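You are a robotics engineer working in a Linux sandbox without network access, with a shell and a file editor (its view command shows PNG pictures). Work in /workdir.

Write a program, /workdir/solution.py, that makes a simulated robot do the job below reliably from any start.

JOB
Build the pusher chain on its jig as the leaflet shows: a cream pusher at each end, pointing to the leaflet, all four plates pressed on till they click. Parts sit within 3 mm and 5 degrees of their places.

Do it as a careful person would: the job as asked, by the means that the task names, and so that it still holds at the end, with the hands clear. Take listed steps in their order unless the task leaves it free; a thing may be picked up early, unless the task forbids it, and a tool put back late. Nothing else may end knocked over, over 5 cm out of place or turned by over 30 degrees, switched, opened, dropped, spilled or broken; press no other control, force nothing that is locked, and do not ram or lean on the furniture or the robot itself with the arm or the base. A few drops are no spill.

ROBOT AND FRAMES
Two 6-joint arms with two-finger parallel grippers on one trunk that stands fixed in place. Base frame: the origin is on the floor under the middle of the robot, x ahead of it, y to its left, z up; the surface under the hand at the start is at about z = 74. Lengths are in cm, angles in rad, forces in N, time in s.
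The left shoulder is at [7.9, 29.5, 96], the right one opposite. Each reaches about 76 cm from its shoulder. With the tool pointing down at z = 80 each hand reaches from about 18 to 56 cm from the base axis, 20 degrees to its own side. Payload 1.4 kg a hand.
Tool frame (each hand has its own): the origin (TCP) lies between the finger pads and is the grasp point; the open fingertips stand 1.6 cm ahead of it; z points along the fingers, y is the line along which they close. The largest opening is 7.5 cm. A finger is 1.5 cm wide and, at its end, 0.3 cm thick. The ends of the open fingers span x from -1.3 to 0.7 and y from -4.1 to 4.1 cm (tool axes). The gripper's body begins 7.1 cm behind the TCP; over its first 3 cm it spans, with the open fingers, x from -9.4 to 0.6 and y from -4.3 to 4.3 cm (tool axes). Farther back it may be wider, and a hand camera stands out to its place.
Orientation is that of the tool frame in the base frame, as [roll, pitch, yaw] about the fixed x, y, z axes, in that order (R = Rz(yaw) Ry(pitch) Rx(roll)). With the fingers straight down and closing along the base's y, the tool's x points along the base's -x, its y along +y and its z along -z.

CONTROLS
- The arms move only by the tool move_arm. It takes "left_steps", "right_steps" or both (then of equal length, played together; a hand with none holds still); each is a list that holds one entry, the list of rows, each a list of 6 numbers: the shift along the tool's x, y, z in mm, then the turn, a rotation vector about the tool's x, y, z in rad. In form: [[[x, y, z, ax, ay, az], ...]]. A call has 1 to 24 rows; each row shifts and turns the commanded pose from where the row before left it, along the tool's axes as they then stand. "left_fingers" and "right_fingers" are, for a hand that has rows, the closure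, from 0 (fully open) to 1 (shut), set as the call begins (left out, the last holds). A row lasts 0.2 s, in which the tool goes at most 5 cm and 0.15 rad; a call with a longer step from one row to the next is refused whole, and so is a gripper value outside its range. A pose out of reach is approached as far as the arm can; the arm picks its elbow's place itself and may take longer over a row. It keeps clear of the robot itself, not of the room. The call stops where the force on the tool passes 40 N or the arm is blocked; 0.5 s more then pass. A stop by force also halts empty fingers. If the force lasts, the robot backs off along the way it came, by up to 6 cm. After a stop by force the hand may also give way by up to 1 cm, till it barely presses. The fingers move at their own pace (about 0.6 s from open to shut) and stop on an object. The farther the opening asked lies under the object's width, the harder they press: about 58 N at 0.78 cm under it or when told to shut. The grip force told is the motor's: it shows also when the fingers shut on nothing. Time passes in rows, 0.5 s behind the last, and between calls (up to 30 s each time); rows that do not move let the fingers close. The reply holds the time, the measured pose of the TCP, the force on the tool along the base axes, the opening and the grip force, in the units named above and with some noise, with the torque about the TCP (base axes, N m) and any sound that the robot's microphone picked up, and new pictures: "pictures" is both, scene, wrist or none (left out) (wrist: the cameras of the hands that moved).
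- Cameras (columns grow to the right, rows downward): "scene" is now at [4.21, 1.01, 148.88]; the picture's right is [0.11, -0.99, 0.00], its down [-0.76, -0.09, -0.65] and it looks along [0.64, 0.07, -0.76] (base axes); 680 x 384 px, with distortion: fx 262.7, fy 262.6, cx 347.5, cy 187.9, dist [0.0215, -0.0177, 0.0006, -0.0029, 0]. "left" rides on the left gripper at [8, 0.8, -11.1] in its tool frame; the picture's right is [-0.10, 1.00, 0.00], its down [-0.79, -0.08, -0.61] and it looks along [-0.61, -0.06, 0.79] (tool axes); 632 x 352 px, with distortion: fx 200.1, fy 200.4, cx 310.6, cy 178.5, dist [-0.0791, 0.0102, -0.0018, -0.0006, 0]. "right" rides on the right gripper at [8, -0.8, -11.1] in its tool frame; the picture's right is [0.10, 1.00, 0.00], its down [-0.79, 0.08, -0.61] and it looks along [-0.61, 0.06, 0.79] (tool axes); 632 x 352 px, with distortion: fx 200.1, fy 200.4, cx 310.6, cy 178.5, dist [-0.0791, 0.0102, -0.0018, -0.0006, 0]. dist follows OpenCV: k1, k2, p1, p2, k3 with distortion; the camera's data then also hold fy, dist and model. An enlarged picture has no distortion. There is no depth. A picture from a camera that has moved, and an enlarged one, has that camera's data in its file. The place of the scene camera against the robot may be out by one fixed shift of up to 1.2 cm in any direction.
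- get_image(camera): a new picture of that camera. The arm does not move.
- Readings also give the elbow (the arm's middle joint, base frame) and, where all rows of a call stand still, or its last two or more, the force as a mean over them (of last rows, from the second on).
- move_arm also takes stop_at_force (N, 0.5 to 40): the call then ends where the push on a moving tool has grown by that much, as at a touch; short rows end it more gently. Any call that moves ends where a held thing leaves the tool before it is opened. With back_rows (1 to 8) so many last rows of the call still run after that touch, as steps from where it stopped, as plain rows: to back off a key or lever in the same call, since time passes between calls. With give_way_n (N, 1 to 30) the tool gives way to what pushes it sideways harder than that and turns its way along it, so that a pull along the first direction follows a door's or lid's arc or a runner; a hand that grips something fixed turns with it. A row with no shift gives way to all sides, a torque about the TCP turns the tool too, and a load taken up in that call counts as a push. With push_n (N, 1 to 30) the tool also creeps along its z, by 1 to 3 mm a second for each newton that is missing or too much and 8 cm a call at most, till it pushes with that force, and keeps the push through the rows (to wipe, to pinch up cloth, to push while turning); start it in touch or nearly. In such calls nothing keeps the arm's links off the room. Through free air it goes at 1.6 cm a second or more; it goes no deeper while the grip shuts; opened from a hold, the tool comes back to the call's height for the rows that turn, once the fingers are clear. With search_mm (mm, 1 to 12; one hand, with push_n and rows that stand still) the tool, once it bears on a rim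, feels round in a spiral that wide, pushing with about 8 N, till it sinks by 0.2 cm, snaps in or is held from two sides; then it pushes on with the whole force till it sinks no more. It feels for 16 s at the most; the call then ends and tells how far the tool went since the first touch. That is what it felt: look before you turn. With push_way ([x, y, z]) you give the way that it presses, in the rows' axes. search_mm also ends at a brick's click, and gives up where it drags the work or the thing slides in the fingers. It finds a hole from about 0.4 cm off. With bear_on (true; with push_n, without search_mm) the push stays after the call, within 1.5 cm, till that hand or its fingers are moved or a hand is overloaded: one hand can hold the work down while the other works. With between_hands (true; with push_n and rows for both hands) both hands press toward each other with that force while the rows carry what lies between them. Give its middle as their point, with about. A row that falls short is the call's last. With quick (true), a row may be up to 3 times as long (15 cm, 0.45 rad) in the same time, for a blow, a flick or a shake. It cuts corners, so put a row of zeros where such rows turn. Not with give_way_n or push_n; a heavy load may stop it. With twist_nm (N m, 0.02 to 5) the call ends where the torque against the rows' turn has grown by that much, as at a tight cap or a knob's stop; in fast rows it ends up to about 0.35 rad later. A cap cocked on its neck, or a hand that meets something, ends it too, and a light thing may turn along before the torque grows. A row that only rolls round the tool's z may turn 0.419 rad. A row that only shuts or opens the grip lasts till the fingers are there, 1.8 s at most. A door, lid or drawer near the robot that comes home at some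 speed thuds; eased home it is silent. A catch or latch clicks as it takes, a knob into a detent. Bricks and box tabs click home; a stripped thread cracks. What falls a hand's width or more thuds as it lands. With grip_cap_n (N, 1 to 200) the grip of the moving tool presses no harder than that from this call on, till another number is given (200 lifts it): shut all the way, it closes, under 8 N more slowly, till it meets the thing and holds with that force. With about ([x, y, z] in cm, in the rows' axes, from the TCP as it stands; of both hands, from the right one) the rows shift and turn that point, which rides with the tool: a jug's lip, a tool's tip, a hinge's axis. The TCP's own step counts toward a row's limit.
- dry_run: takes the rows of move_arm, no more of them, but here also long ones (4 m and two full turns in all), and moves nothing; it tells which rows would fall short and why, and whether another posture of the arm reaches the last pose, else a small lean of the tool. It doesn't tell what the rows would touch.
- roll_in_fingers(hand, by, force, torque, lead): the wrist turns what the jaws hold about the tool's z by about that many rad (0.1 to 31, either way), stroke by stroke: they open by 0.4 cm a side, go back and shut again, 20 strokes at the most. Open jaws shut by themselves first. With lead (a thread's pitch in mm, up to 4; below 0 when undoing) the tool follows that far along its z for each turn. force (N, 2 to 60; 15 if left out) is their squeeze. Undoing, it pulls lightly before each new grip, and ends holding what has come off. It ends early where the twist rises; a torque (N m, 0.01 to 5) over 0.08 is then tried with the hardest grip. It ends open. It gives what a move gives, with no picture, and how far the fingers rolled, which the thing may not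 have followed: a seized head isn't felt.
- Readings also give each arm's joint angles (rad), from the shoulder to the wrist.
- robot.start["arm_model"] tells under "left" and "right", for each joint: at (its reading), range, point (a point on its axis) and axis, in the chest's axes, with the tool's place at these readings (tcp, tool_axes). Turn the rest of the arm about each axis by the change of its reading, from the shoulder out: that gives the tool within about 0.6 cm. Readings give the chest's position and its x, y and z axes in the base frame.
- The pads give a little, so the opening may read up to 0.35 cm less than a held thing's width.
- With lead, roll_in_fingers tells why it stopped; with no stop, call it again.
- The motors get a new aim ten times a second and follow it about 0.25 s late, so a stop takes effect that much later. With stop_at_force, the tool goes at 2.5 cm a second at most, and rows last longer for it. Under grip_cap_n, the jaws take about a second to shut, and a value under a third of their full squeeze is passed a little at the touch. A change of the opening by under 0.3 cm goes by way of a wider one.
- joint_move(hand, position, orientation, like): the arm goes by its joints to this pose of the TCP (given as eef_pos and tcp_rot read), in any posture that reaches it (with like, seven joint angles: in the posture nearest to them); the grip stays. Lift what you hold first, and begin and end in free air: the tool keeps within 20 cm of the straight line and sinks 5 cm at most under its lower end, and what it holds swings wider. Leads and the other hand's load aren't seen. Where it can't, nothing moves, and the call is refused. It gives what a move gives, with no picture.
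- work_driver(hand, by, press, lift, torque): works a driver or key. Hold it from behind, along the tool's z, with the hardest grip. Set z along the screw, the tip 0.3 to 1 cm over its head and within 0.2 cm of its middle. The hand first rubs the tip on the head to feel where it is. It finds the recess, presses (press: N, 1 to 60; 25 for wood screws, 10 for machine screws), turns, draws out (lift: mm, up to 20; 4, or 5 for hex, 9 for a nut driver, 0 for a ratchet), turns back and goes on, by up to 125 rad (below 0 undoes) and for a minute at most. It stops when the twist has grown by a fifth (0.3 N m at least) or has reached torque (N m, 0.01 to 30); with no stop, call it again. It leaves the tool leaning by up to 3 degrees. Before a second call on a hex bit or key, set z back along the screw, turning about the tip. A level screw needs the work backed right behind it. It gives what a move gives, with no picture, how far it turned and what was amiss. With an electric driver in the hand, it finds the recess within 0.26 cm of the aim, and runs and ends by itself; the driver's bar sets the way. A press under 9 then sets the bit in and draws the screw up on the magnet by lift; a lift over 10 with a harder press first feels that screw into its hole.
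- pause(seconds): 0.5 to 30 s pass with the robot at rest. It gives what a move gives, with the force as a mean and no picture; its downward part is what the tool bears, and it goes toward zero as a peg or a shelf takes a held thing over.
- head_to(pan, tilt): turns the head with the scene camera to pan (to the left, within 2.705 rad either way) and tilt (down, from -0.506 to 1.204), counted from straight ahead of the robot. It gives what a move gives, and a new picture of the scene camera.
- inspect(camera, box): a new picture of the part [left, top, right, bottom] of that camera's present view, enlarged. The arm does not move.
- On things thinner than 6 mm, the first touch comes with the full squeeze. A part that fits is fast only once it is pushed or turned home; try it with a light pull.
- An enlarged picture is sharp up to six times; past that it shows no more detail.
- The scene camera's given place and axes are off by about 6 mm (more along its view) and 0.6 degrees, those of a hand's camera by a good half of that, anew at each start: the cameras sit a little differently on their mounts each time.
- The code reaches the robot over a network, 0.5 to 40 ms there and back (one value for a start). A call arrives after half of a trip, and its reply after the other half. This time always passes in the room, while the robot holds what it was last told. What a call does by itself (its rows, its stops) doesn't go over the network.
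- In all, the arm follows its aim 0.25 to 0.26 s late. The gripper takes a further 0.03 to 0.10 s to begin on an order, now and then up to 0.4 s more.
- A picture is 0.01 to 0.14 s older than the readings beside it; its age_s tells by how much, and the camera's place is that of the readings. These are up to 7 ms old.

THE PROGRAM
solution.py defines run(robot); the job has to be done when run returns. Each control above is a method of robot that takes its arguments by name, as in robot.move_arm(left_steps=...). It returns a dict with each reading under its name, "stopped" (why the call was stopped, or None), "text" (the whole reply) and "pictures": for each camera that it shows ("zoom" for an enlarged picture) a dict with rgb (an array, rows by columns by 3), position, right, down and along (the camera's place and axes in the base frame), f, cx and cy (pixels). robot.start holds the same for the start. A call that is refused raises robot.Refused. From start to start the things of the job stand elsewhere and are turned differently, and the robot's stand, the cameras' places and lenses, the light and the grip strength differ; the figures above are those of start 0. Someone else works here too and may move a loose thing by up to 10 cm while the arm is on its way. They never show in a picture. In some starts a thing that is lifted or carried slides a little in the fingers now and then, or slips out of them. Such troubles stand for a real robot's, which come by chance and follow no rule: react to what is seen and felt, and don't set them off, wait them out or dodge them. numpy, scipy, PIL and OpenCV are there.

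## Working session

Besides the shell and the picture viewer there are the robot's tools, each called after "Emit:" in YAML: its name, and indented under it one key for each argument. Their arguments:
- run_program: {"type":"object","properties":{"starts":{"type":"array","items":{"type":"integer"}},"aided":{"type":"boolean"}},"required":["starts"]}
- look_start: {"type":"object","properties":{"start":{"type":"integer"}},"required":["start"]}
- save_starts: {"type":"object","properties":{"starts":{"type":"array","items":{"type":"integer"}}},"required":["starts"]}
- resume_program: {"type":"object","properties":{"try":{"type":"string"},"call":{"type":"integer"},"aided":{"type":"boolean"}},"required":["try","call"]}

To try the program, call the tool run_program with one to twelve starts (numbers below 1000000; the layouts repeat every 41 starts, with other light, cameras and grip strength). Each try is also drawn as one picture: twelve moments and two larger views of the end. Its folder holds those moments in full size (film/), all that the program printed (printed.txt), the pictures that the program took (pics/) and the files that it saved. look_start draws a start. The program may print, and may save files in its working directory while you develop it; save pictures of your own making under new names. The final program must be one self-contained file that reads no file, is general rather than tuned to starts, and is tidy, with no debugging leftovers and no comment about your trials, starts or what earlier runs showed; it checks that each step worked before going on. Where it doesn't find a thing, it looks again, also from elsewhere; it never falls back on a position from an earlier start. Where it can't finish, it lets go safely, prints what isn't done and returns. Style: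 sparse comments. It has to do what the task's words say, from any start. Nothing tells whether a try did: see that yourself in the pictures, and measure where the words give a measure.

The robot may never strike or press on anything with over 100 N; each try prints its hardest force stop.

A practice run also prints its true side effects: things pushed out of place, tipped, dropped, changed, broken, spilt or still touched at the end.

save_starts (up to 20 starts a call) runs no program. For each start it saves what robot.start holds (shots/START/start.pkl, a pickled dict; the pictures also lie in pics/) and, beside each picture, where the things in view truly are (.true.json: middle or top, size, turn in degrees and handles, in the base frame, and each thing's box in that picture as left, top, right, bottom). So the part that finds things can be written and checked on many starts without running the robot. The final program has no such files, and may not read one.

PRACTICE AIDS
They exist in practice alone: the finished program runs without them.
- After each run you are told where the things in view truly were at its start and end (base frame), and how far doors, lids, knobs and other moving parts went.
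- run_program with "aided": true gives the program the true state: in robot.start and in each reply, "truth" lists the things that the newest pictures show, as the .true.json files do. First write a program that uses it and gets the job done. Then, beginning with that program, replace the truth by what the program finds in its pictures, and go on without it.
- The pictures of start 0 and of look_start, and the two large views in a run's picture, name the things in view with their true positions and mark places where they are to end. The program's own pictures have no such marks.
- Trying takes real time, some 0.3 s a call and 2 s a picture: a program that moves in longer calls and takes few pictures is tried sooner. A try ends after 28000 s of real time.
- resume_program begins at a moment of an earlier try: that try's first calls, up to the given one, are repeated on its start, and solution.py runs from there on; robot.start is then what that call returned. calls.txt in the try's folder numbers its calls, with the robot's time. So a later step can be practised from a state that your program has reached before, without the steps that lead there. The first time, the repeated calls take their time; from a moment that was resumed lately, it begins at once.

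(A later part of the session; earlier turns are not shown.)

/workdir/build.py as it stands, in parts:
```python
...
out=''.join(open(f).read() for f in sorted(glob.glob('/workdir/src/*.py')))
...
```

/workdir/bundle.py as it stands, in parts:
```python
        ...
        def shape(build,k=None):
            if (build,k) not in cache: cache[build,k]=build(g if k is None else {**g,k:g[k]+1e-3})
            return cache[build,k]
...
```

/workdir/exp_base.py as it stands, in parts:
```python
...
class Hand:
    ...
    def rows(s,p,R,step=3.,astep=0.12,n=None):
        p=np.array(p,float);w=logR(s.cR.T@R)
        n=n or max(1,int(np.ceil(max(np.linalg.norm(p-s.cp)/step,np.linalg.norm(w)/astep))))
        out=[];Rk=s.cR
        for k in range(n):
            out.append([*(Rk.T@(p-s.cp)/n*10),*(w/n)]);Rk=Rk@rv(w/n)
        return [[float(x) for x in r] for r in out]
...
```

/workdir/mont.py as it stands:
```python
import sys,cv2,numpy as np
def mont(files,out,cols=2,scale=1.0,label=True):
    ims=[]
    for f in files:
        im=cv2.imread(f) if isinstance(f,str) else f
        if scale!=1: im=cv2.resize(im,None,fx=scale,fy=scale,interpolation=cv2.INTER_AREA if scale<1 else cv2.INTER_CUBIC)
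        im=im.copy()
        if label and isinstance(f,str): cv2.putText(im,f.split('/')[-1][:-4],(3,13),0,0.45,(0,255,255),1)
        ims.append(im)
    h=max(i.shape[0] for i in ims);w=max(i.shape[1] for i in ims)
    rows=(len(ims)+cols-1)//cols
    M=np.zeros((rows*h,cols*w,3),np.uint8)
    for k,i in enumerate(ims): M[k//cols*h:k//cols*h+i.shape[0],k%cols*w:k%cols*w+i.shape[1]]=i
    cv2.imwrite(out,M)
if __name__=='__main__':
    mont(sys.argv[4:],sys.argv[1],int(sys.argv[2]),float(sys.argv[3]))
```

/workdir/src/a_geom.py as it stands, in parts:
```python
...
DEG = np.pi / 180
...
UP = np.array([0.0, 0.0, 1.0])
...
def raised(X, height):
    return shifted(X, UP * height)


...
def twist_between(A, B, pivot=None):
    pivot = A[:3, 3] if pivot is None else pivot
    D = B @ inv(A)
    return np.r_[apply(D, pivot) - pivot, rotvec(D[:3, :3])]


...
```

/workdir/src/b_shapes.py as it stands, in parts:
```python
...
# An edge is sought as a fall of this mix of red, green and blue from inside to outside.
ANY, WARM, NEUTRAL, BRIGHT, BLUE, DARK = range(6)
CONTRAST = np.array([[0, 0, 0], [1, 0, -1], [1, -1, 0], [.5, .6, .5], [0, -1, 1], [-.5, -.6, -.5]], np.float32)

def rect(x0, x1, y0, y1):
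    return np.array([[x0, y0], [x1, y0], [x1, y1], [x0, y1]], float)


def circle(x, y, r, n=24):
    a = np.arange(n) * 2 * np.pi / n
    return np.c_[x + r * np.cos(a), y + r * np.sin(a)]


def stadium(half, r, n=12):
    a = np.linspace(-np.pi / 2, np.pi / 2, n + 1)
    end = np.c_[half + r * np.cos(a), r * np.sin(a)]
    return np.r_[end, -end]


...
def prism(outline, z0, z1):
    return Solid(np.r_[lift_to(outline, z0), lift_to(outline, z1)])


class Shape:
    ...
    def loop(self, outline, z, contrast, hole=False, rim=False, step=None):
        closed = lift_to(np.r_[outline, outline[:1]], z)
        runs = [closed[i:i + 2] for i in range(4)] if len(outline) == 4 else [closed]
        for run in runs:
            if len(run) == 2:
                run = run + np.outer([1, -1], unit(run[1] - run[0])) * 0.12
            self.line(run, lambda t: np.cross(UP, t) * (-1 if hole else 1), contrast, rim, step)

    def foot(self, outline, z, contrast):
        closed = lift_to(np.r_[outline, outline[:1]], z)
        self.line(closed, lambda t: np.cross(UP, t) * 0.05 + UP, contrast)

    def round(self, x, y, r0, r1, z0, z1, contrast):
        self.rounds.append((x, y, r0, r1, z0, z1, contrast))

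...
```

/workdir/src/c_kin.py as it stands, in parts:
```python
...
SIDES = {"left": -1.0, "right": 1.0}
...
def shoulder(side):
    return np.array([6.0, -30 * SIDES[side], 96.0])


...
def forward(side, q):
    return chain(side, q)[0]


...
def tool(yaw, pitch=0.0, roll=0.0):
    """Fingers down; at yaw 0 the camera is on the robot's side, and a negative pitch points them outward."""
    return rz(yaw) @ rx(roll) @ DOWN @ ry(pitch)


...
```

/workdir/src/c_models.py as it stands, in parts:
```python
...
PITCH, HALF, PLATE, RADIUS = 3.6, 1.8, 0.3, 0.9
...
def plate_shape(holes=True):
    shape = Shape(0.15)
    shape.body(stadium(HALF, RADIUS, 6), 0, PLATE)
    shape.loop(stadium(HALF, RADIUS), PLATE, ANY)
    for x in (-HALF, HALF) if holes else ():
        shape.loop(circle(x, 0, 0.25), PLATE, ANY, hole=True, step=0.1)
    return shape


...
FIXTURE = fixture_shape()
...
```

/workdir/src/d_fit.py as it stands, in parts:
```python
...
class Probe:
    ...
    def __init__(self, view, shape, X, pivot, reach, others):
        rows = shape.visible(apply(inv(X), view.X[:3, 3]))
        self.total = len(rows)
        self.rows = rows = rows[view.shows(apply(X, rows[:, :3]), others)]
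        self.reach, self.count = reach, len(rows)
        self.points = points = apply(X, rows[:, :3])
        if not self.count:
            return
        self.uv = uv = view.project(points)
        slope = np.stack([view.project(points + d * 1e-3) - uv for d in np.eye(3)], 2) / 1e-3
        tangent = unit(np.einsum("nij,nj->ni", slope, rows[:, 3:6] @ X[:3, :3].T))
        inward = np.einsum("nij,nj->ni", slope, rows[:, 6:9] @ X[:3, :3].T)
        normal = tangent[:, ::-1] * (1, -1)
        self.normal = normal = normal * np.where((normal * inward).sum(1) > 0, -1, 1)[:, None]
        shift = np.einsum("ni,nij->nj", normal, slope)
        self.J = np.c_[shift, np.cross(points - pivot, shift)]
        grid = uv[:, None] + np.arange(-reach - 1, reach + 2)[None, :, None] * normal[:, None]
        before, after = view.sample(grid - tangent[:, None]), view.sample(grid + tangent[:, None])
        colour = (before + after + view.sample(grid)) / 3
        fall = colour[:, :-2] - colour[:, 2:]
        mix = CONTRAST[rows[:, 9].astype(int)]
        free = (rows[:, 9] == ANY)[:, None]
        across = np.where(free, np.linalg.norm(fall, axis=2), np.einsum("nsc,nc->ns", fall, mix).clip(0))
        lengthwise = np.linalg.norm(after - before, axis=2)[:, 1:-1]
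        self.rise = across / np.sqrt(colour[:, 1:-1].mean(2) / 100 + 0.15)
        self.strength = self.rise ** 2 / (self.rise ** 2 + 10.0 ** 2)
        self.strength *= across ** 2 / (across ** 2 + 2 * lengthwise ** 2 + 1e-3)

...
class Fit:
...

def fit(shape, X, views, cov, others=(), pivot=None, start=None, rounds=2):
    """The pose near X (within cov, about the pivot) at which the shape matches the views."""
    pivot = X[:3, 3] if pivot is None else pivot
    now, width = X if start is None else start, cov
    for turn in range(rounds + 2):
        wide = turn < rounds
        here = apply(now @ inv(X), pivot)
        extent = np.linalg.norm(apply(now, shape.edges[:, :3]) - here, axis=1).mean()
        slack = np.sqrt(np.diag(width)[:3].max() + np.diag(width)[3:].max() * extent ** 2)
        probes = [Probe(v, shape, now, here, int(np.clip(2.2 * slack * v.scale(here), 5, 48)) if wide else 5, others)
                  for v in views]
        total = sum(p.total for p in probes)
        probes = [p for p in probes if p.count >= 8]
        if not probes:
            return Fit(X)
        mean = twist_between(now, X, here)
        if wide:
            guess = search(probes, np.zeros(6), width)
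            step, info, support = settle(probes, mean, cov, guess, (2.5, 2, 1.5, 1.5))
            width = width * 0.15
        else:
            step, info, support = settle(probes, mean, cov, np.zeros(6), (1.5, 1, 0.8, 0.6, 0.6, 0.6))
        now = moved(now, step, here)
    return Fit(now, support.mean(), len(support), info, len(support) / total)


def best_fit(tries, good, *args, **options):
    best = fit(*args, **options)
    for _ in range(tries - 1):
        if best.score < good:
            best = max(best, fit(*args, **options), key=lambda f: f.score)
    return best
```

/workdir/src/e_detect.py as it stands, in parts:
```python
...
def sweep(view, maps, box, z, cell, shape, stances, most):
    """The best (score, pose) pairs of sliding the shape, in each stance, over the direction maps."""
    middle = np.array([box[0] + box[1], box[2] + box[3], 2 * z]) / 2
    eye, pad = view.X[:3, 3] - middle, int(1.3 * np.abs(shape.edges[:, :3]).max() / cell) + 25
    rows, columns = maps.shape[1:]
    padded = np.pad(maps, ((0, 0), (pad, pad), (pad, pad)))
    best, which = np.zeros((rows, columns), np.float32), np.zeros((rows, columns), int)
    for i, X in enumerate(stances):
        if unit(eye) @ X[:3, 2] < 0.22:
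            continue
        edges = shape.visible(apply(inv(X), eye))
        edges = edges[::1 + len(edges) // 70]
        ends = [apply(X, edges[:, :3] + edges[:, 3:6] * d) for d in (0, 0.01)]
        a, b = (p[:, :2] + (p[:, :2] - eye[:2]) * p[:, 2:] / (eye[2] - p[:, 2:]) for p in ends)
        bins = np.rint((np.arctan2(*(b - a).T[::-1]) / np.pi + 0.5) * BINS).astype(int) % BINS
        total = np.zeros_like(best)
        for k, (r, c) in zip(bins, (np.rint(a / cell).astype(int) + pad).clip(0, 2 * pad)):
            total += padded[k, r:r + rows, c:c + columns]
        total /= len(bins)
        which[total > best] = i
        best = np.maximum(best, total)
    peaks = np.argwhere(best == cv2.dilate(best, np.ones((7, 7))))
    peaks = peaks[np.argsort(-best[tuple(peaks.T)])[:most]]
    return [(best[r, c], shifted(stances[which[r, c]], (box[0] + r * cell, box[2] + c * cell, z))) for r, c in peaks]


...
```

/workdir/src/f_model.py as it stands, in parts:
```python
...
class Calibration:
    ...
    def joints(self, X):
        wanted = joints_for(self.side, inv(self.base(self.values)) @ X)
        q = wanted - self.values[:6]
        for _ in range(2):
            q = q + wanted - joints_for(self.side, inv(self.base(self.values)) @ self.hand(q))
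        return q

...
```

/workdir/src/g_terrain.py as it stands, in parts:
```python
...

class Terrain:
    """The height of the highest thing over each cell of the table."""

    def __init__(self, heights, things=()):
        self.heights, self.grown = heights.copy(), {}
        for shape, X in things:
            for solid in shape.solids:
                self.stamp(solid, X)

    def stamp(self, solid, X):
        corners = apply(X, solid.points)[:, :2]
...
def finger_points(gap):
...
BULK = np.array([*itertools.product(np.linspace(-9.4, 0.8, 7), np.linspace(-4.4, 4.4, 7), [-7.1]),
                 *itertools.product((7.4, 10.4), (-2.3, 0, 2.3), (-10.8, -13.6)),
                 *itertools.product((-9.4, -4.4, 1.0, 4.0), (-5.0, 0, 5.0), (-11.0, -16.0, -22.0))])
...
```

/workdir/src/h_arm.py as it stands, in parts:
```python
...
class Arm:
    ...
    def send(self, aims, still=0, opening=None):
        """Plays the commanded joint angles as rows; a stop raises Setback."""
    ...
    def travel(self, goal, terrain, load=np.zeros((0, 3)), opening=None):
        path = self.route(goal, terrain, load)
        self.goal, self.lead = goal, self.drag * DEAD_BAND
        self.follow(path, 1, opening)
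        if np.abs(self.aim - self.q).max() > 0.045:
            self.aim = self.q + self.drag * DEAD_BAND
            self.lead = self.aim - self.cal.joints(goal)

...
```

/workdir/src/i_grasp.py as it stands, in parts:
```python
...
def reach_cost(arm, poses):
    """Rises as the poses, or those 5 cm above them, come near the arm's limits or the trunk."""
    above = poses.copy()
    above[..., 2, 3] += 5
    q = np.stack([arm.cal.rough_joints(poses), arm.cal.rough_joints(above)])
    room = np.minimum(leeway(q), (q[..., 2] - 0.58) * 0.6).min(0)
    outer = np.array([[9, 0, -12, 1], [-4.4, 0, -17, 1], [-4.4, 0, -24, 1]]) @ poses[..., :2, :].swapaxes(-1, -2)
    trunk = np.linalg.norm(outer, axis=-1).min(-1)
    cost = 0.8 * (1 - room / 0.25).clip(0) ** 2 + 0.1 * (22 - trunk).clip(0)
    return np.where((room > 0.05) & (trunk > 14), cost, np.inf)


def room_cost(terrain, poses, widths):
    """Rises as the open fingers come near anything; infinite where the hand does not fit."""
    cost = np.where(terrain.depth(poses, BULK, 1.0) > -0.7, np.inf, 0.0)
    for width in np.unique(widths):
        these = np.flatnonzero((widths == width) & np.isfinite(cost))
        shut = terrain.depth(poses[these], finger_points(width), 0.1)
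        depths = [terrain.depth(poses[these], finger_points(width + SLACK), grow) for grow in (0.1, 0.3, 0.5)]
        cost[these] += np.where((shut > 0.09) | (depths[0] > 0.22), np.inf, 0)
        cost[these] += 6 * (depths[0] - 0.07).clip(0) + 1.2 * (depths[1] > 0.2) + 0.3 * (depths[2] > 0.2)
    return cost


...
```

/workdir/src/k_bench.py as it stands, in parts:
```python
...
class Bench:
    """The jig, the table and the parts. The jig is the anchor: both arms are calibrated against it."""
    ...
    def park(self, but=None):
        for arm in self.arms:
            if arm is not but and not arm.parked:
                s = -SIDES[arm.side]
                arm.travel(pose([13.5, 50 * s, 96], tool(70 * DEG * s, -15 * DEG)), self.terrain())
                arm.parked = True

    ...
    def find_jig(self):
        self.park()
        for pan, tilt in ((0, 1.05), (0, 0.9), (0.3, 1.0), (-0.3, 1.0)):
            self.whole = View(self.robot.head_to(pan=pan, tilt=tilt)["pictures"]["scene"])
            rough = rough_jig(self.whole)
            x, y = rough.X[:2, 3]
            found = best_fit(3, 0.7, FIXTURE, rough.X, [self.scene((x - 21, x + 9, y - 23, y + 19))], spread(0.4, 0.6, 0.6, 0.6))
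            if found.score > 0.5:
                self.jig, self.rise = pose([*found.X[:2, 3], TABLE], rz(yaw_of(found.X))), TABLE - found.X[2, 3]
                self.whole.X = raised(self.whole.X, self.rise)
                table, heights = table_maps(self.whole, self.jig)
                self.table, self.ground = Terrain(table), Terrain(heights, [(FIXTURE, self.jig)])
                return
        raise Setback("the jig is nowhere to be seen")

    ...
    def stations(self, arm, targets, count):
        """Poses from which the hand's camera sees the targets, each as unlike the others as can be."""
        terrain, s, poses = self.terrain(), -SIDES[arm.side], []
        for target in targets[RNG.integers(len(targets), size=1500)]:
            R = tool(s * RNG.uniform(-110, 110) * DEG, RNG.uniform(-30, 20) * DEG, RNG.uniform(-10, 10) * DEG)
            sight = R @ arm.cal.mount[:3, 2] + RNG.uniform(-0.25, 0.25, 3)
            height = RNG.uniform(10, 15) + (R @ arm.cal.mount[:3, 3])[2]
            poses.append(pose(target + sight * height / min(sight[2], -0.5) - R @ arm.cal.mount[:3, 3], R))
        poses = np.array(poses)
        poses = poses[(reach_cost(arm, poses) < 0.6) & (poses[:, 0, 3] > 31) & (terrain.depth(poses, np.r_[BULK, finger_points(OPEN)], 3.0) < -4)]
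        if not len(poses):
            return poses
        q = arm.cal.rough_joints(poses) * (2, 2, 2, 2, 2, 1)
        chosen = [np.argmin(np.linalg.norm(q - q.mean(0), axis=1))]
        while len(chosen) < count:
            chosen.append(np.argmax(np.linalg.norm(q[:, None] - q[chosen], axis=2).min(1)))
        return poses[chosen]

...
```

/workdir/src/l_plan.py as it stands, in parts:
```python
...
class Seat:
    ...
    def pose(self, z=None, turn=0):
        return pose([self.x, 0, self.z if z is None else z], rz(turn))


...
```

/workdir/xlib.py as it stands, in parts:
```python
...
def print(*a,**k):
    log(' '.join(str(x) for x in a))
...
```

```bash
cd /workdir/runs; python ../mont.py ../tmp/a.png 2 1 013_start4/v004.jpg 013_start4/v005.jpg 013_start10/v003.jpg 013_start10/v004.jpg; cd ..; cat > t15.py <<'EOF'
exec(open('dev.py').read())
from scipy.optimize import minimize
T,P,Q,y,S=pickle.load(open('bodyd.pkl','rb'))
im=np.full((500,1400,3),255,np.uint8)
for k,(name,p) in enumerate([('cam',[9,0,-12]),('wrist',[-4.4,0,-16.6])]):
    W=T[:,:3,:3]@np.array(p,float)+T[:,:3,3];W[:,1]*=-np.array([SIDES[s] for s in S])
    for w,h in sorted(zip(W.tolist(),y),key=lambda a:a[1]):
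        cv2.circle(im,(int(k*700+200+w[1]*8),int(480-w[0]*11)),3 if h else 1,(0,int(np.clip((w[2]-85)*10,0,255)),255) if h else (90,90,90),-1)
cv2.imwrite('tmp/b.png',im)
EOF
python t15.py
```

```text
(no output)
```

View /workdir/tmp/a.png

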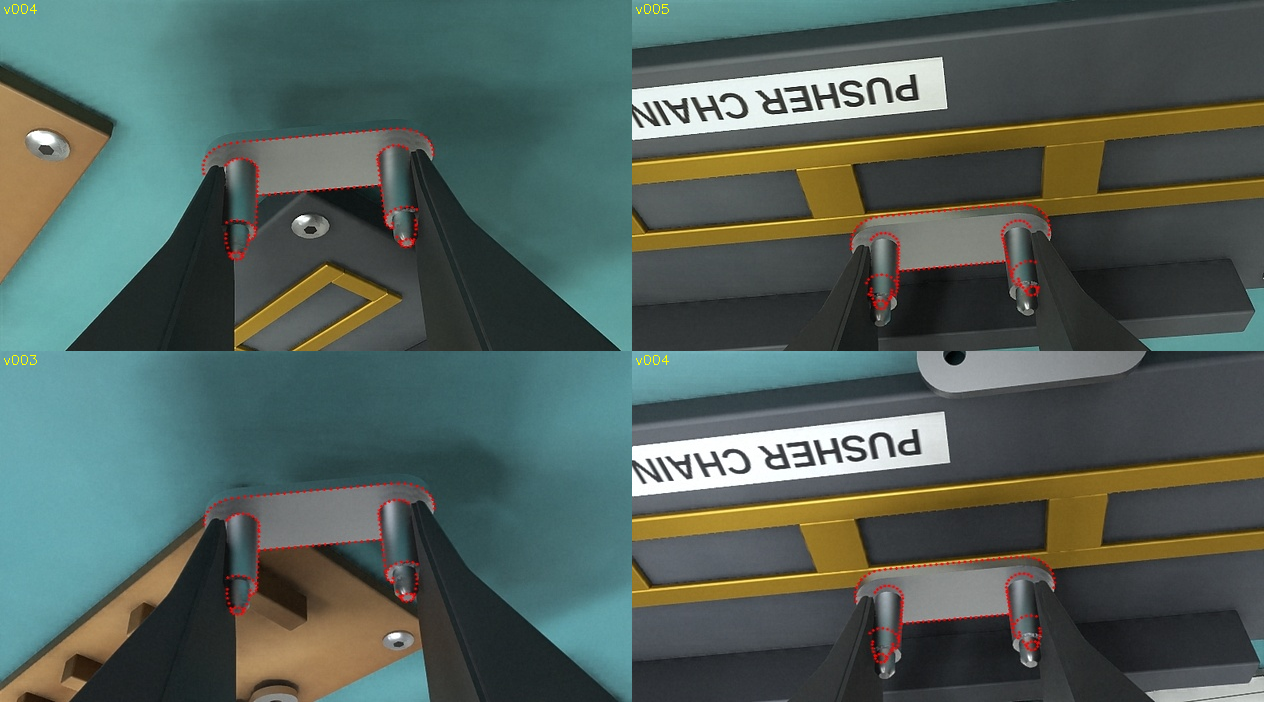

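View /workdir/tmp/b.png

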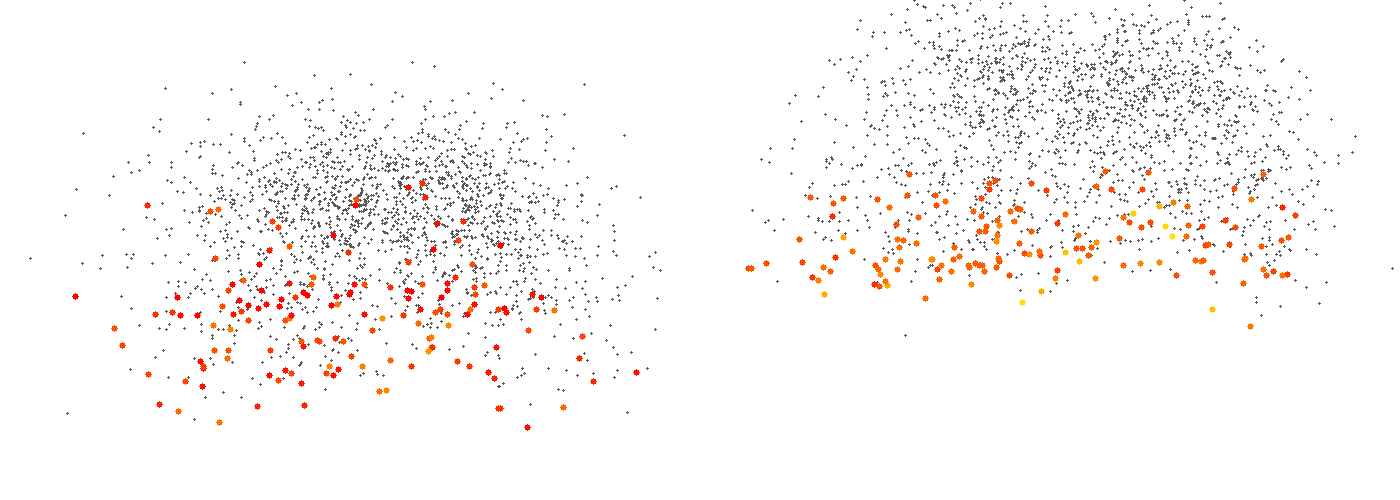

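```bash
cd /workdir; cat > t15.py <<'EOF'
exec(open('dev.py').read())
T,P,Q,y,S=pickle.load(open('bodyd.pkl','rb'))
sg=-np.array([SIDES[s] for s in S])
names=[];W=[]
for p in itertools.product(np.arange(-10,12,2.),(-4,0,4),np.arange(-22,3,2.)):
    names.append(('tool',p));W.append(T[:,:3,:3]@np.array(p,float)+T[:,:3,3])
for a in (1,2,3):
    for k in np.linspace(0,1,11): names.append((f'link{a}',round(k,1)));W.append(P[:,a]*(1-k)+P[:,a+1]*k)
W=np.array(W);res=[]
def cover(d,n=5):
    thr=np.sort(d[:,y==0],axis=1)[:,2];ex=d[:,y==1]<thr[:,None]+.3;left=np.ones(ex.shape[1],bool);ch=[]
    for k in range(n):
        i=np.argmax((ex&left).sum(1));ch.append((names[i],round(thr[i],1),int((ex[i]&left).sum())));left&=~ex[i]
    return left,ch
for x0 in (8,11,13,15,17):
  for top in (76,80,84,88,92,96):
    for hw in (25,35,45):
        e=np.stack([W[...,0]-x0,np.abs(W[...,1])-hw,W[...,2]-top],-1);d=np.linalg.norm(e.clip(0),axis=-1)+e.max(-1).clip(max=0)
        left,ch=cover(d);res.append((left.sum(),x0,top,hw,ch,left))
res.sort(key=lambda r:r[0])
for r in res[:3]:print(r[:4],[(c[0][0],np.array(c[0][1]).tolist(),float(c[1]),c[2]) for c in r[4]])
l=res[0][5];print(np.c_[Q[y==1][l],T[y==1][l][:,:3,3]][:25])
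EOF
python t15.py
```

```text
(np.int64(0), 8, 76, 35) [('link1', 0.0, 20.0, 151), ('tool', [-10.0, -4.0, -22.0], 18.0, 0), ('tool', [-10.0, -4.0, -22.0], 18.0, 0), ('tool', [-10.0, -4.0, -22.0], 18.0, 0), ('tool', [-10.0, -4.0, -22.0], 18.0, 0)]
(np.int64(0), 8, 76, 45) [('link1', 0.0, 20.0, 151), ('tool', [-10.0, -4.0, -22.0], 18.0, 0), ('tool', [-10.0, -4.0, -22.0], 18.0, 0), ('tool', [-10.0, -4.0, -22.0], 18.0, 0), ('tool', [-10.0, -4.0, -22.0], 18.0, 0)]
(np.int64(0), 8, 80, 35) [('link1', 0.0, 16.0, 151), ('tool', [-10.0, -4.0, -22.0], 14.3, 0), ('tool', [-10.0, -4.0, -22.0], 14.3, 0), ('tool', [-10.0, -4.0, -22.0], 14.3, 0), ('tool', [-10.0, -4.0, -22.0], 14.3, 0)]
[]
```

```bash
cd /workdir; sed -i 's/for a in (1,2,3):/for a in (2,3):/; s/ex=d\[:,y==1\]<thr\[:,None\]+.3;/ex=(d[:,y==1]<thr[:,None]+.3)\&((d[:,y==0]<thr[:,None]+.3).mean(1)<.03)[:,None];/' t15.py; python t15.py
```

```text
(np.int64(18), 17, 88, 45) [('tool', [-2.0, 0.0, -4.0], 2.4, 74), ('tool', [10.0, 0.0, -12.0], -1.0, 34), ('tool', [-6.0, 0.0, -8.0], 3.6, 14), ('tool', [0.0, 4.0, -8.0], -0.4, 6), ('tool', [0.0, -4.0, -10.0], -0.3, 5)]
(np.int64(19), 15, 88, 45) [('tool', [-2.0, 0.0, -6.0], 4.5, 66), ('tool', [10.0, 0.0, -14.0], 0.5, 33), ('tool', [-8.0, 0.0, -8.0], 5.2, 13), ('tool', [2.0, -4.0, -4.0], 0.1, 11), ('tool', [2.0, 4.0, -4.0], -0.2, 9)]
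(np.int64(20), 13, 88, 45) [('tool', [-2.0, 0.0, -8.0], 6.5, 63), ('tool', [8.0, 0.0, -16.0], 3.4, 31), ('tool', [-8.0, 0.0, -8.0], 7.2, 13), ('tool', [2.0, -4.0, 0.0], 1.1, 13), ('tool', [4.0, 4.0, 0.0], -0.6, 11)]
[[  0.474   0.13    2.569   0.578   2.004   1.465  23.023  24.633  78.567]
 [ -0.305   0.127   2.583   0.6     1.385   0.187  19.398  30.153  79.904]
 [ -0.126  -0.292   2.542   0.647   1.651   0.313  24.841 -32.376  86.17 ]
 [  0.705   0.408   2.321   0.399   1.76    1.405  26.134 -11.366  75.637]
 [ -0.62    0.218   2.354   0.851   1.683   0.219  17.824  39.567  82.49 ]
 [  0.565  -0.443   2.588   0.593   1.695   0.244  23.449  20.112  87.806]
 [  0.835   0.3     2.475   0.015   1.71    0.001  26.684  10.578  76.579]
 [ -0.212   0.065   2.528   0.807   1.729  -1.017  17.808 -38.993  82.691]
 [  0.501  -0.42    2.586   0.849   1.849   0.57   19.606  25.167  87.02 ]
 [  0.047  -0.363   2.479   0.815   1.424   0.007  23.237 -26.725  88.87 ]
 [ -0.018   0.19    2.785  -0.317   1.529   0.309  30.437  28.413  75.603]
 [ -0.76   -0.486   2.61    1.093   1.205  -1.471  15.545  36.505  87.19 ]
 [  0.723   0.178   2.488   0.302   2.056   1.336  28.402  15.516  79.032]
 [  0.968  -0.425   2.459   0.812   1.716   0.206  17.785  15.56   90.266]
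 [  0.575   0.4     2.367   0.631   1.132   1.428  17.635   9.33   79.947]
 [ -0.188  -0.468   2.515   0.723   1.534   0.161  25.187 -32.318  89.73 ]
 [  0.172   0.198   2.77   -0.299   1.684  -0.172  30.437 -28.413  75.603]
 [ -0.244  -0.467   2.456   0.917   1.683   0.245  21.726 -34.738  90.734]]
```

```bash
cd /workdir; cat > t15.py <<'EOF'
exec(open('dev.py').read())
T,P,Q,y,S=pickle.load(open('bodyd.pkl','rb'))
pts=np.r_[BULK,finger_points(4.0)[::9]]
W=pts@T[:,:3,:3].swapaxes(1,2)+T[:,None,:3,3]
sh=np.array([shoulder(s) for s in S])
def seg(W,a,b):
    t=(((W-a[:,None])*(b-a)[:,None]).sum(-1)/((b-a)**2).sum(-1)[:,None]).clip(0,1);return np.linalg.norm(W-a[:,None]-t[...,None]*(b-a)[:,None],axis=-1).min(1)
du=seg(W,P[:,1],P[:,2]);dc=seg(W,sh-[0,0,8],sh+[0,0,2])
for top in (87,88.5,90):
  for hw in (36,42,48):
    x=np.where((W[...,2]<top)&(np.abs(W[...,1])<hw),W[...,0],40).min(1)
    print(top,hw,[(x0,int(((x<x0)&(y==1)).sum()),int(((x<x0)&(y==0)).sum())) for x0 in (14,15,16,17,18,19)])
x=np.where((W[...,2]<88.5)&(np.abs(W[...,1])<42),W[...,0],40).min(1);r=x>17
for n,d,ts in (('upper',du,(7,8,9,10,11,12)),('col',dc,(7,8,9,10,11,12)),('q3',-Q[:,2],(-2.75,-2.65,-2.55,-2.45))):
    print(n,[(t,int(((d<t)&r&(y==1)).sum()),int(((d<t)&r&(y==0)).sum())) for t in ts],'of',(r&(y==1)).sum())
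r2=r&(y==1)&(du>9);print(np.c_[Q[r2],T[r2][:,:3,3],x[r2],du[r2]])
EOF
python t15.py
```

```text
87 36 [(14, 48, 20), (15, 101, 30), (16, 120, 73), (17, 124, 151), (18, 128, 212), (19, 129, 247)]
87 42 [(14, 55, 25), (15, 111, 39), (16, 140, 83), (17, 143, 171), (18, 144, 245), (19, 145, 288)]
87 48 [(14, 58, 34), (15, 113, 49), (16, 141, 99), (17, 143, 200), (18, 144, 274), (19, 145, 316)]
88.5 36 [(14, 63, 36), (15, 109, 60), (16, 125, 116), (17, 129, 180), (18, 132, 248), (19, 133, 290)]
88.5 42 [(14, 71, 42), (15, 122, 70), (16, 143, 133), (17, 144, 207), (18, 145, 286), (19, 146, 340)]
88.5 48 [(14, 74, 53), (15, 125, 85), (16, 143, 154), (17, 144, 235), (18, 145, 314), (19, 146, 369)]
90 36 [(14, 85, 54), (15, 116, 92), (16, 128, 158), (17, 131, 222), (18, 134, 289), (19, 135, 337)]
90 42 [(14, 94, 68), (15, 130, 109), (16, 143, 182), (17, 144, 258), (18, 145, 334), (19, 146, 397)]
90 48 [(14, 97, 83), (15, 133, 132), (16, 143, 211), (17, 144, 286), (18, 145, 365), (19, 146, 427)]
upper [(7, 7, 23), (8, 7, 41), (9, 7, 54), (10, 7, 87), (11, 7, 133), (12, 7, 214)] of 7
col [(7, 7, 16), (8, 7, 24), (9, 7, 28), (10, 7, 41), (11, 7, 62), (12, 7, 86)] of 7
q3 [(-2.75, 0, 4), (-2.65, 0, 19), (-2.55, 3, 73), (-2.45, 7, 148)] of 7
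[]
```

```bash
cd /workdir
python - <<'EOF'
def sub(f,a,b,n=1):
    s=open('src/'+f).read();assert a in s,(f,a);open('src/'+f,'w').write(s.replace(a,b) if n==0 else s.replace(a,b,n))
open('ed.py','w').write('''def sub(f,a,b,n=1):
    s=open('/workdir/src/'+f).read();assert a in s,(f,a);open('/workdir/src/'+f,'w').write(s.replace(a,b) if n==0 else s.replace(a,b,n))
def between(f,a,b,new):
    s=open('/workdir/src/'+f).read();i=s.index(a);j=s.index(b,i) if b else len(s);open('/workdir/src/'+f,'w').write(s[:i]+new+s[j:])
''')
from ed import *
between('i_grasp.py','    outer = np.array([[9','\n\ndef room_cost','''    lens = (poses @ (10.4, 0, -12.5, 1))[..., :2]
    column = np.linalg.norm(lens - shoulder(arm.side)[:2], axis=-1)
    cost = 0.8 * (1 - room / 0.25).clip(0) ** 2 + 0.25 * (15 - column).clip(0) + 2 * (q[0, ..., 2] - 2.45).clip(0)
    return np.where((room > 0.05) & (column > 9.5), cost, np.inf)
''')
sub('i_grasp.py','near the arm\'s limits or the trunk','near the arm\'s limits or its own shoulder')
sub('g_terrain.py','\n\nclass Terrain','''TRUNK = prism(rect(0, 16.3, -42, 42), 0, 86.5)


class Terrain''')
sub('k_bench.py','''Terrain(heights, [(FIXTURE, self.jig)])
''','''Terrain(heights, [(FIXTURE, self.jig)])
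                self.ground.stamp(TRUNK, np.eye(4))
''')
sub('k_bench.py','(poses[:, 0, 3] > 31)','(poses[:, 0, 3] > 27)')
sub('b_shapes.py','''ANY, WARM, NEUTRAL, BRIGHT, BLUE, DARK = range(6)
CONTRAST = np.array([[0, 0, 0], ''','''# ANY and FAINT edges may be of any colour, and FAINT ones may be missing.
ANY, FAINT, WARM, NEUTRAL, BRIGHT, BLUE, DARK = range(7)
CONTRAST = np.array([[0, 0, 0], [0, 0, 0], ''')
sub('b_shapes.py','''    def foot(self, outline, z, contrast):''','''    def foot(self, outline, z, contrast, step=None):''')
sub('b_shapes.py','''0.05 + UP, contrast)''','''0.05 + UP, contrast, step=step)''')
sub('c_models.py','''    shape.loop(stadium(HALF, RADIUS), PLATE, ANY)
''','''    shape.loop(stadium(HALF, RADIUS), PLATE, ANY)
    shape.foot(stadium(HALF, RADIUS), 0, FAINT, step=0.25)
''')
sub('d_fit.py','(rows[:, 9] == ANY)','(rows[:, 9] <= FAINT)')
sub('d_fit.py','''    return Fit(now, support.mean(), len(support), info, len(support) / total)''','''    sure = np.concatenate([p.rows[:, 9] for p in probes]) != FAINT
    return Fit(now, support.sum() / (sure.sum() + support[~sure].sum()), len(support), info, len(support) / total)''')
sub('d_fit.py','others=(), pivot=None, start=None, rounds=2):','others=(), pivot=None, rounds=2, reach=1.0):')
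sub('d_fit.py','now, width = X if start is None else start, cov','now, width = X, cov * reach ** 2')
between('d_fit.py','def best_fit',None,'''def best_fit(tries, good, *args, **options):
    """The best of several fits, which seek near and far by turns, or the first good one."""
    best = fit(*args, **options, reach=0.3)
    for reach in itertools.islice(itertools.cycle((1.0, 0.6, 1.3)), tries):
        if best.score < good:
            best = max(best, fit(*args, **options, reach=reach), key=lambda f: f.score)
    return best
''')
sub('e_detect.py','''        edges = edges[::1 + len(edges) // 70]''','''        edges = edges[edges[:, 9] != FAINT][::1 + len(edges) // 80]''')
EOF
cat > e8.py <<'EOF'
def run(robot):
    b=Bench(robot);b.park();rng=np.random.default_rng(int(abs(robot.start['left_eef_pos'][0])*100));out=[]
    for a in b.arms:
        s=-SIDES[a.side]
        for p,yaw,pitch in [((43,12*s,84),0,0),((50,2*s,84),0,-25),((44,4*s,84),-85*s,-10)]:
            X=pose(p,tool(yaw*DEG,pitch*DEG));a.travel(raised(X,2),b.ground);q0=a.cal.joints(X)
            up=lambda h:a.cal.joints(raised(X,h))
            sg=np.sign(q0-up(1.))
            def extra(h,m):return sg*np.maximum(m-np.abs(q0-up(h)),0)
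            V={'v1':([up(1.5)]*2,[up(h) for h in np.arange(1.2,-.01,-.3)]),
               'v2':([up(2.4)]*2,[up(h) for h in np.arange(1.6,-.01,-.8)]),
               'r1':([up(2.)-extra(2,.025)]*2,[up(h)-extra(2,.025)*k for h,k in ((1.5,.6),(1.,.2),(.5,0),(0,0))]),
               'r2':([up(2.4)-extra(2.4,.03)]*2,[up(h)-extra(2.4,.03)*k for h,k in ((1.6,.5),(.8,0),(0,0))]),
               'r3':([up(2.)-extra(2,.03)]*2,[up(2*k)-extra(2,.03)*k for k in (.75,.5,.25,0)])}
            for name,(top,down) in V.items():
                for k in range(7):
                    d=rng.normal(0,.0015,6);a.send([q+d for q in top+[top[-1]]+down],1)
                    if k:out.append((a.side,p,name,q0,d,a.q.copy()))
            a.goal=X
        b.park()
    pickle.dump(out,open('id.pkl','wb'))
EOF
python build.py xlib.py e8.py;  export OMP_NUM_THREADS=1 OPENBLAS_NUM_THREADS=1; (python t10.py 0 > tmp/o0 2>&1 & python t10.py 1 > tmp/o1 2>&1; wait; cat tmp/o0 tmp/o1 | grep -v ^start | sed 's/ next/ n/g; s/plate//g; s/link//g; s/  */ /g')
```

```text
1573 lines
 pusher [0.94 0.89] n 0.46 inner [0.85 0.81 0.8 0.8 ] n 0.06 pin [0.86 0.83 0.71 0.71] n 0.48 plain [0.97 0.88] n 0.51
 plain [32.1, 6.8, 74.2] 0 err [-0.238 0.285 0.234] tilt 17 score 0.88
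 pusher [0.92 0.89] n 0.45 inner [0.8 0.8 0.79 0.74] n 0 pin [0.8 0.74 0.74 0.72] n 0.45 plain [0.99 0.96] n 0.67
 pusher [0.94 0.89] n 0.46 inner [0.87 0.85 0.82 0.81] n 0 pin [0.85 0.85 0.68 0.66] n 0.45 plain [0.97 0.96] n 0.65
 pusher [0.94 0.92] n 0.6 inner [0.85 0.85 0.82 0.81] n 0 pin [0.87 0.84 0.68 0.67] n 0.46 plain [0.98 0.94] n 0.71
 pusher [0.95 0.9 ] n 0.51 inner [0.9 0.88 0.81 0.8 ] n 0 pin [0.89 0.83 0.73 0.71] n 0.39 plain [0.93 0.85] n 0.63
 pusher [0.92 0.88] n 0.51 inner [0.83 0.81 0.8 0.79] n 0 pin [0.87 0.87 0.77 0.71] n 0.44 plain [0.97 0.97] n 0.74
 pusher [0.91 0.87] n 0.52 inner [0.86 0.82 0.82 0.74] n 0 pin [0.84 0.84 0.69 0.67] n 0.41 plain [0.98 0.71] n 0.67
 plain [28.8, 16.9, 75.3] 44 err [-0.425 0.271 -0.09 ] tilt 35 score 0.71
 pusher [0.94 0.89] n 0.46 inner [0.86 0.85 0.85 0.84] n 0 pin [0.84 0.75 0.74 0.73] n 0.44 plain [1. 0.92] n 0.62
 pusher [0.91 0.9 ] n 0.46 inner [0.84 0.78 0.75 0.67] n 0 pin [0.83 0.71 0.7 0.69] n 0.46 plain [0.97 0.97] n 0.73
 pusher [0.93 0.89] n 0.58 inner [0.88 0.82 0.8 0.8 ] n 0.21 pin [0.82 0.77 0.7 0.69] n 0.49 plain [0.99 0.97] n 0.64
 pusher [0.93 0.92] n 0.45 inner [0.84 0.83 0.78 0.74] n 0 pin [0.85 0.82 0.74 0.73] n 0.44 plain [0.99 0.98] n 0.68
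 pusher [0.95 0.93] n 0.41 inner [0.78 0.77 0.7 0.7 ] n 0.09 pin [0.78 0.78 0.76 0.71] n 0.41 plain [0.97 0.87] n 0.67
 pusher [0.95 0.93] n 0.42 inner [0.83 0.83 0.82 0.79] n 0.25 pin [0.79 0.72 0.72 0.7 ] n 0.41 plain [0.97 0.91] n 0.75
 plain [29.5, 19.1, 75.6] 39 err [-0.691 0.786 0.338] tilt 25 score 0.91
 pusher [0.94 0.92] n 0.52 inner [0.8 0.79 0.79 0.76] n 0.1 pin [0.89 0.86 0.77 0.72] n 0.44 plain [0.98 0.98] n 0.75
 inner [68.2, -47.8, 74.9] 0 err [ 2.259 -0.089 0.039] tilt 2 score 0.79
```

Emit:
run_program:
  starts: [1,2,3]
  aided: true

```text
start 1: the program ran to its end; ended at 498 s after 228 calls; force stops 0; side effects: none; picture: runs/014_start1/film.png
truly, at the start (base frame, cm): pin link middle [30.5, 27.5, 75.4], turned -104.0 degrees; inner link middle [51.0, -34.7, 74.9], turned -44.0 degrees; pin link middle [55.3, 29.2, 75.4], turned 170.0 degrees; inner link middle [45.4, -25.3, 74.9], turned 156.0 degrees; pin link middle [34.3, 43.2, 75.4], turned 80.0 degrees; inner link middle [47.7, -19.2, 74.9], turned 28.0 degrees; pin link middle [46.4, 43.0, 75.4], turned 45.0 degrees; inner link middle [39.1, -13.6, 74.9], turned -66.0 degrees; pusher plate middle [31.5, 8.9, 75.3], turned 91.0 degrees; plain plate middle [29.4, 14.2, 75.3], turned 178.0 degrees; plain plate middle [31.1, -18.1, 74.2], turned 75.0 degrees; pusher plate middle [33.6, 0.2, 76.1], turned 18.0 degrees
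truly, at the end (base frame, cm): pin link middle [30.5, 27.5, 75.4], turned -104.0 degrees; inner link middle [51.0, -34.7, 74.9], turned -44.0 degrees; pin link middle [55.3, 29.2, 75.4], turned 170.0 degrees; inner link middle [45.4, -25.3, 74.9], turned 156.0 degrees; pin link middle [34.3, 43.2, 75.4], turned 80.0 degrees; inner link middle [47.7, -19.2, 74.9], turned 28.0 degrees; pin link middle [46.4, 43.0, 75.4], turned 45.0 degrees; inner link middle [39.1, -13.6, 74.9], turned -66.0 degrees; pusher plate middle [31.5, 8.9, 75.3], turned 91.0 degrees; plain plate middle [29.4, 14.2, 75.3], turned 178.0 degrees; plain plate middle [31.1, -18.1, 74.2], turned 75.0 degrees; pusher plate middle [33.6, 0.2, 76.1], turned 18.0 degrees

start 2: the program ran to its end; ended at 495 s after 226 calls; force stops 0; side effects: none; picture: runs/014_start2/film.png
truly, at the start (base frame, cm): pin link middle [35.6, 33.9, 75.4], turned -106.0 degrees; inner link middle [52.1, -34.2, 74.9], turned 73.0 degrees; pin link middle [54.9, 35.8, 75.4], turned 143.0 degrees; inner link middle [41.1, -23.9, 74.9], turned -124.0 degrees; pin link middle [65.7, 11.1, 75.4], turned 177.0 degrees; inner link middle [41.3, -35.4, 74.9], turned -178.0 degrees; pin link middle [42.4, 47.5, 75.4], turned 48.0 degrees; inner link middle [52.5, -18.2, 74.9], turned 1.0 degrees; pusher plate middle [30.7, 5.8, 74.8], turned 33.0 degrees; plain plate middle [39.4, 22.3, 74.2], turned 0.0 degrees; plain plate middle [52.7, -4.8, 75.6], turned 37.0 degrees; pusher plate middle [35.8, -4.8, 76.3], turned -32.0 degrees
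truly, at the end (base frame, cm): pin link middle [35.6, 33.9, 75.4], turned -106.0 degrees; inner link middle [52.1, -34.2, 74.9], turned 73.0 degrees; pin link middle [54.9, 35.8, 75.4], turned 143.0 degrees; inner link middle [41.1, -23.9, 74.9], turned -124.0 degrees; pin link middle [65.7, 11.1, 75.4], turned 177.0 degrees; inner link middle [41.3, -35.4, 74.9], turned -178.0 degrees; pin link middle [42.4, 47.5, 75.4], turned 48.0 degrees; inner link middle [52.5, -18.2, 74.9], turned 1.0 degrees; pusher plate middle [30.7, 5.8, 74.8], turned 33.0 degrees; plain plate middle [39.4, 22.3, 74.2], turned 0.0 degrees; plain plate middle [52.7, -4.8, 75.6], turned 37.0 degrees; pusher plate middle [35.8, -4.8, 76.3], turned -32.0 degrees

start 3: the program ran to its end; ended at 501 s after 227 calls; force stops 0; side effects: none; picture: runs/014_start3/film.png
truly, at the start (base frame, cm): pin link middle [62.9, 25.6, 75.4], turned 148.0 degrees; inner link middle [45.6, -19.0, 74.9], turned -165.0 degrees; pin link middle [48.4, 21.2, 75.4], turned -86.0 degrees; inner link middle [55.5, -31.5, 74.9], turned 179.0 degrees; pin link middle [41.0, 25.6, 75.4], turned 74.0 degrees; inner link middle [44.7, -32.6, 74.9], turned 131.0 degrees; pin link middle [33.3, 40.5, 75.4], turned -9.0 degrees; inner link middle [38.4, -33.9, 74.9], turned -108.0 degrees; pusher plate middle [41.3, 8.1, 75.5], turned -72.0 degrees; plain plate middle [31.7, 18.7, 74.2], turned -73.0 degrees; plain plate middle [51.9, -10.0, 75.6], turned 85.0 degrees; pusher plate middle [39.5, -7.3, 75.8], turned -91.0 degrees
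truly, at the end (base frame, cm): pin link middle [62.9, 25.6, 75.4], turned 148.0 degrees; inner link middle [45.6, -19.0, 74.9], turned -165.0 degrees; pin link middle [48.4, 21.2, 75.4], turned -86.0 degrees; inner link middle [55.5, -31.5, 74.9], turned 179.0 degrees; pin link middle [41.0, 25.6, 75.4], turned 74.0 degrees; inner link middle [44.7, -32.6, 74.9], turned 131.0 degrees; pin link middle [33.3, 40.5, 75.4], turned -9.0 degrees; inner link middle [38.4, -33.9, 74.9], turned -108.0 degrees; pusher plate middle [41.3, 8.1, 75.5], turned -72.0 degrees; plain plate middle [31.7, 18.7, 74.2], turned -73.0 degrees; plain plate middle [51.9, -10.0, 75.6], turned 85.0 degrees; pusher plate middle [39.5, -7.3, 75.8], turned -91.0 degrees
```

```bash
cd /workdir; cat > t16.py <<'EOF'
exec(open('dev.py').read())
from collections import defaultdict
G=defaultdict(list)
for s in (1,2,3):
    for side,p,name,q0,d,q in pickle.load(open(f'runs/014_start{s}/id.pkl','rb')):
        G[name,s,side,p].append(np.r_[(q-q0-d)*1e3,twist_between(forward(side,q0+d),forward(side,q))[:3]*10])
for name in ('v1','v2','r1','r2','r3'):
    A=[np.array(v) for k,v in G.items() if k[0]==name]
    sd=np.array([a.std(0,ddof=1) for a in A]);print(name,'rms sd',np.sqrt((sd**2).mean(0)),'med',np.median(sd,0)[6:], 'lat mean',np.sqrt(np.mean([a.mean(0)[6:8]**2 for a in A])))
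for k,v in G.items():
    if k[0] in('r2',) : print(k[1:],np.mean(v,0).round(1),np.std(v,0).round(1))
EOF
python t16.py | sed 's/  */ /g'
```

```text
v1 rms sd [0.874 2.329 5.57 4.525 1.724 1.68 0.704 0.523 1.454] med [0.636 0.507 1.31 ] lat mean 0.8039556616723886
v2 rms sd [1.182 1.903 6.086 4.222 1.703 1.617 0.859 0.687 1.478] med [0.803 0.685 1.275] lat mean 0.6656897796482572
r1 rms sd [1.612 2.818 6.207 4.688 2.155 2.21 0.781 0.698 1.273] med [0.604 0.646 1.17 ] lat mean 1.268425025674193
r2 rms sd [1.587 3.187 7.082 5.042 2.213 2.426 0.903 0.707 1.503] med [0.859 0.679 1.465] lat mean 1.4187802956069295
r3 rms sd [1.498 2.717 6.314 4.636 2.135 2.076 0.801 0.672 1.282] med [0.654 0.657 1.201] lat mean 1.387423602768072
(1, 'left', (43, 12.0, 84)) [ -1.4 -11.1 0.2 1.4 8.3 -6.3 1.6 1.7 4.2] [1.5 2.2 4.1 2.4 1.5 1.5 0.8 0.8 0.9]
(1, 'left', (50, 2.0, 84)) [ -1.1 -10.7 0.9 -0.3 -3.4 -4.5 0.9 -0.4 5.1] [1.3 1.8 4.8 4.7 1.8 1.7 0.6 0.4 1.4]
(1, 'left', (44, 4.0, 84)) [ 0.9 -6.7 -12.1 13.4 -0.5 -0.2 0.6 -1. 5.9] [1.4 2.1 6.5 3.8 2.4 2. 1. 0.5 1.8]
(1, 'right', (43, -12.0, 84)) [ -5.1 -16.2 8. -3.2 9.2 -4.8 1.7 -3.4 4.4] [1. 1.1 6.6 4.4 1.6 2.6 1. 0.5 1.4]
(1, 'right', (50, -2.0, 84)) [-2.6 -7. -3.7 3.1 -2. -5.6 1.5 -0.5 4.4] [1.3 3.6 5.7 3. 2.9 1.4 0.7 0.6 1.2]
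(1, 'right', (44, -4.0, 84)) [ -2. -2.9 -14. 13.6 2.7 -2.2 1.8 -0.5 4.8] [1.6 2. 7.7 5.9 2. 2.5 1. 0.6 1.7]
(2, 'left', (43, 12.0, 84)) [ -2.5 -18.1 11.3 -5.8 11.4 -5.2 1.3 2.9 4.3] [2.3 3.6 5.3 2.7 1.3 3. 0.7 0.9 0.4]
(2, 'left', (50, 2.0, 84)) [ -2.7 -15.4 7.2 -3.2 -0.7 -7. 1.1 1.1 5.7] [1.2 3.6 8.3 4. 1.5 1.6 0.8 1.2 1. ]
(2, 'left', (44, 4.0, 84)) [ -2.5 -10.2 -3.3 6.7 2.1 -3.1 1.4 1. 5.3] [2. 5.2 6.9 4.1 1.1 3.9 1. 0.7 1.3]
(2, 'right', (43, -12.0, 84)) [ 0.2 -13.4 9.5 -5.7 9.9 -2.6 0.7 -1.6 2.9] [1.7 3.6 4.1 3.4 1.7 1.7 1. 0.3 0.9]
(2, 'right', (50, -2.0, 84)) [ -1.5 -11. 2.2 -0.8 -0.8 -4.9 1. -0.3 4.9] [1.2 3.3 8.2 6.4 2. 1.8 0.6 1. 1.7]
(2, 'right', (44, -4.0, 84)) [ -0.2 -5.1 -10.2 9.1 1.1 -1.6 1.4 0.6 4.8] [1.5 2.9 9.7 6.7 2.2 3.1 1.2 0.6 1.8]
(3, 'left', (43, 12.0, 84)) [ -1.5 -16.1 7.9 -3.4 9.3 -1.3 1.2 1.9 4.4] [1.5 2.4 6.3 5.5 2.2 2.6 0.9 0.2 1.2]
(3, 'left', (50, 2.0, 84)) [-1.5 -9.7 -5.2 5.9 -1.2 -2.9 1.3 -0.1 6.1] [1. 1.7 4.5 4.6 2. 1.5 0.3 0.3 0.8]
(3, 'left', (44, 4.0, 84)) [ -2.4 -9.8 -11.6 12.9 0.2 -1.9 1.9 0.1 7.2] [0.3 2.8 6.1 5.2 2.5 2. 0.7 0.4 1.3]
(3, 'right', (43, -12.0, 84)) [ -2.4 -13.3 7.1 -4.1 9.1 -5.6 1.4 -2.4 3.4] [1.5 2. 7.9 5.8 1.9 1.5 0.9 0.6 1.6]
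(3, 'right', (50, -2.0, 84)) [-1.3 -7.7 -0.9 0.7 -0.1 -5. 1.2 -0.2 4.1] [1. 2.2 4.1 2.4 2.8 1.7 0.6 0.3 1. ]
(3, 'right', (44, -4.0, 84)) [ -1.9 -4.5 -11.8 11.7 1.4 -3.5 1.7 -0.3 4.9] [1.6 3.5 6. 4.5 2. 1.9 0.6 0.8 2. ]
```

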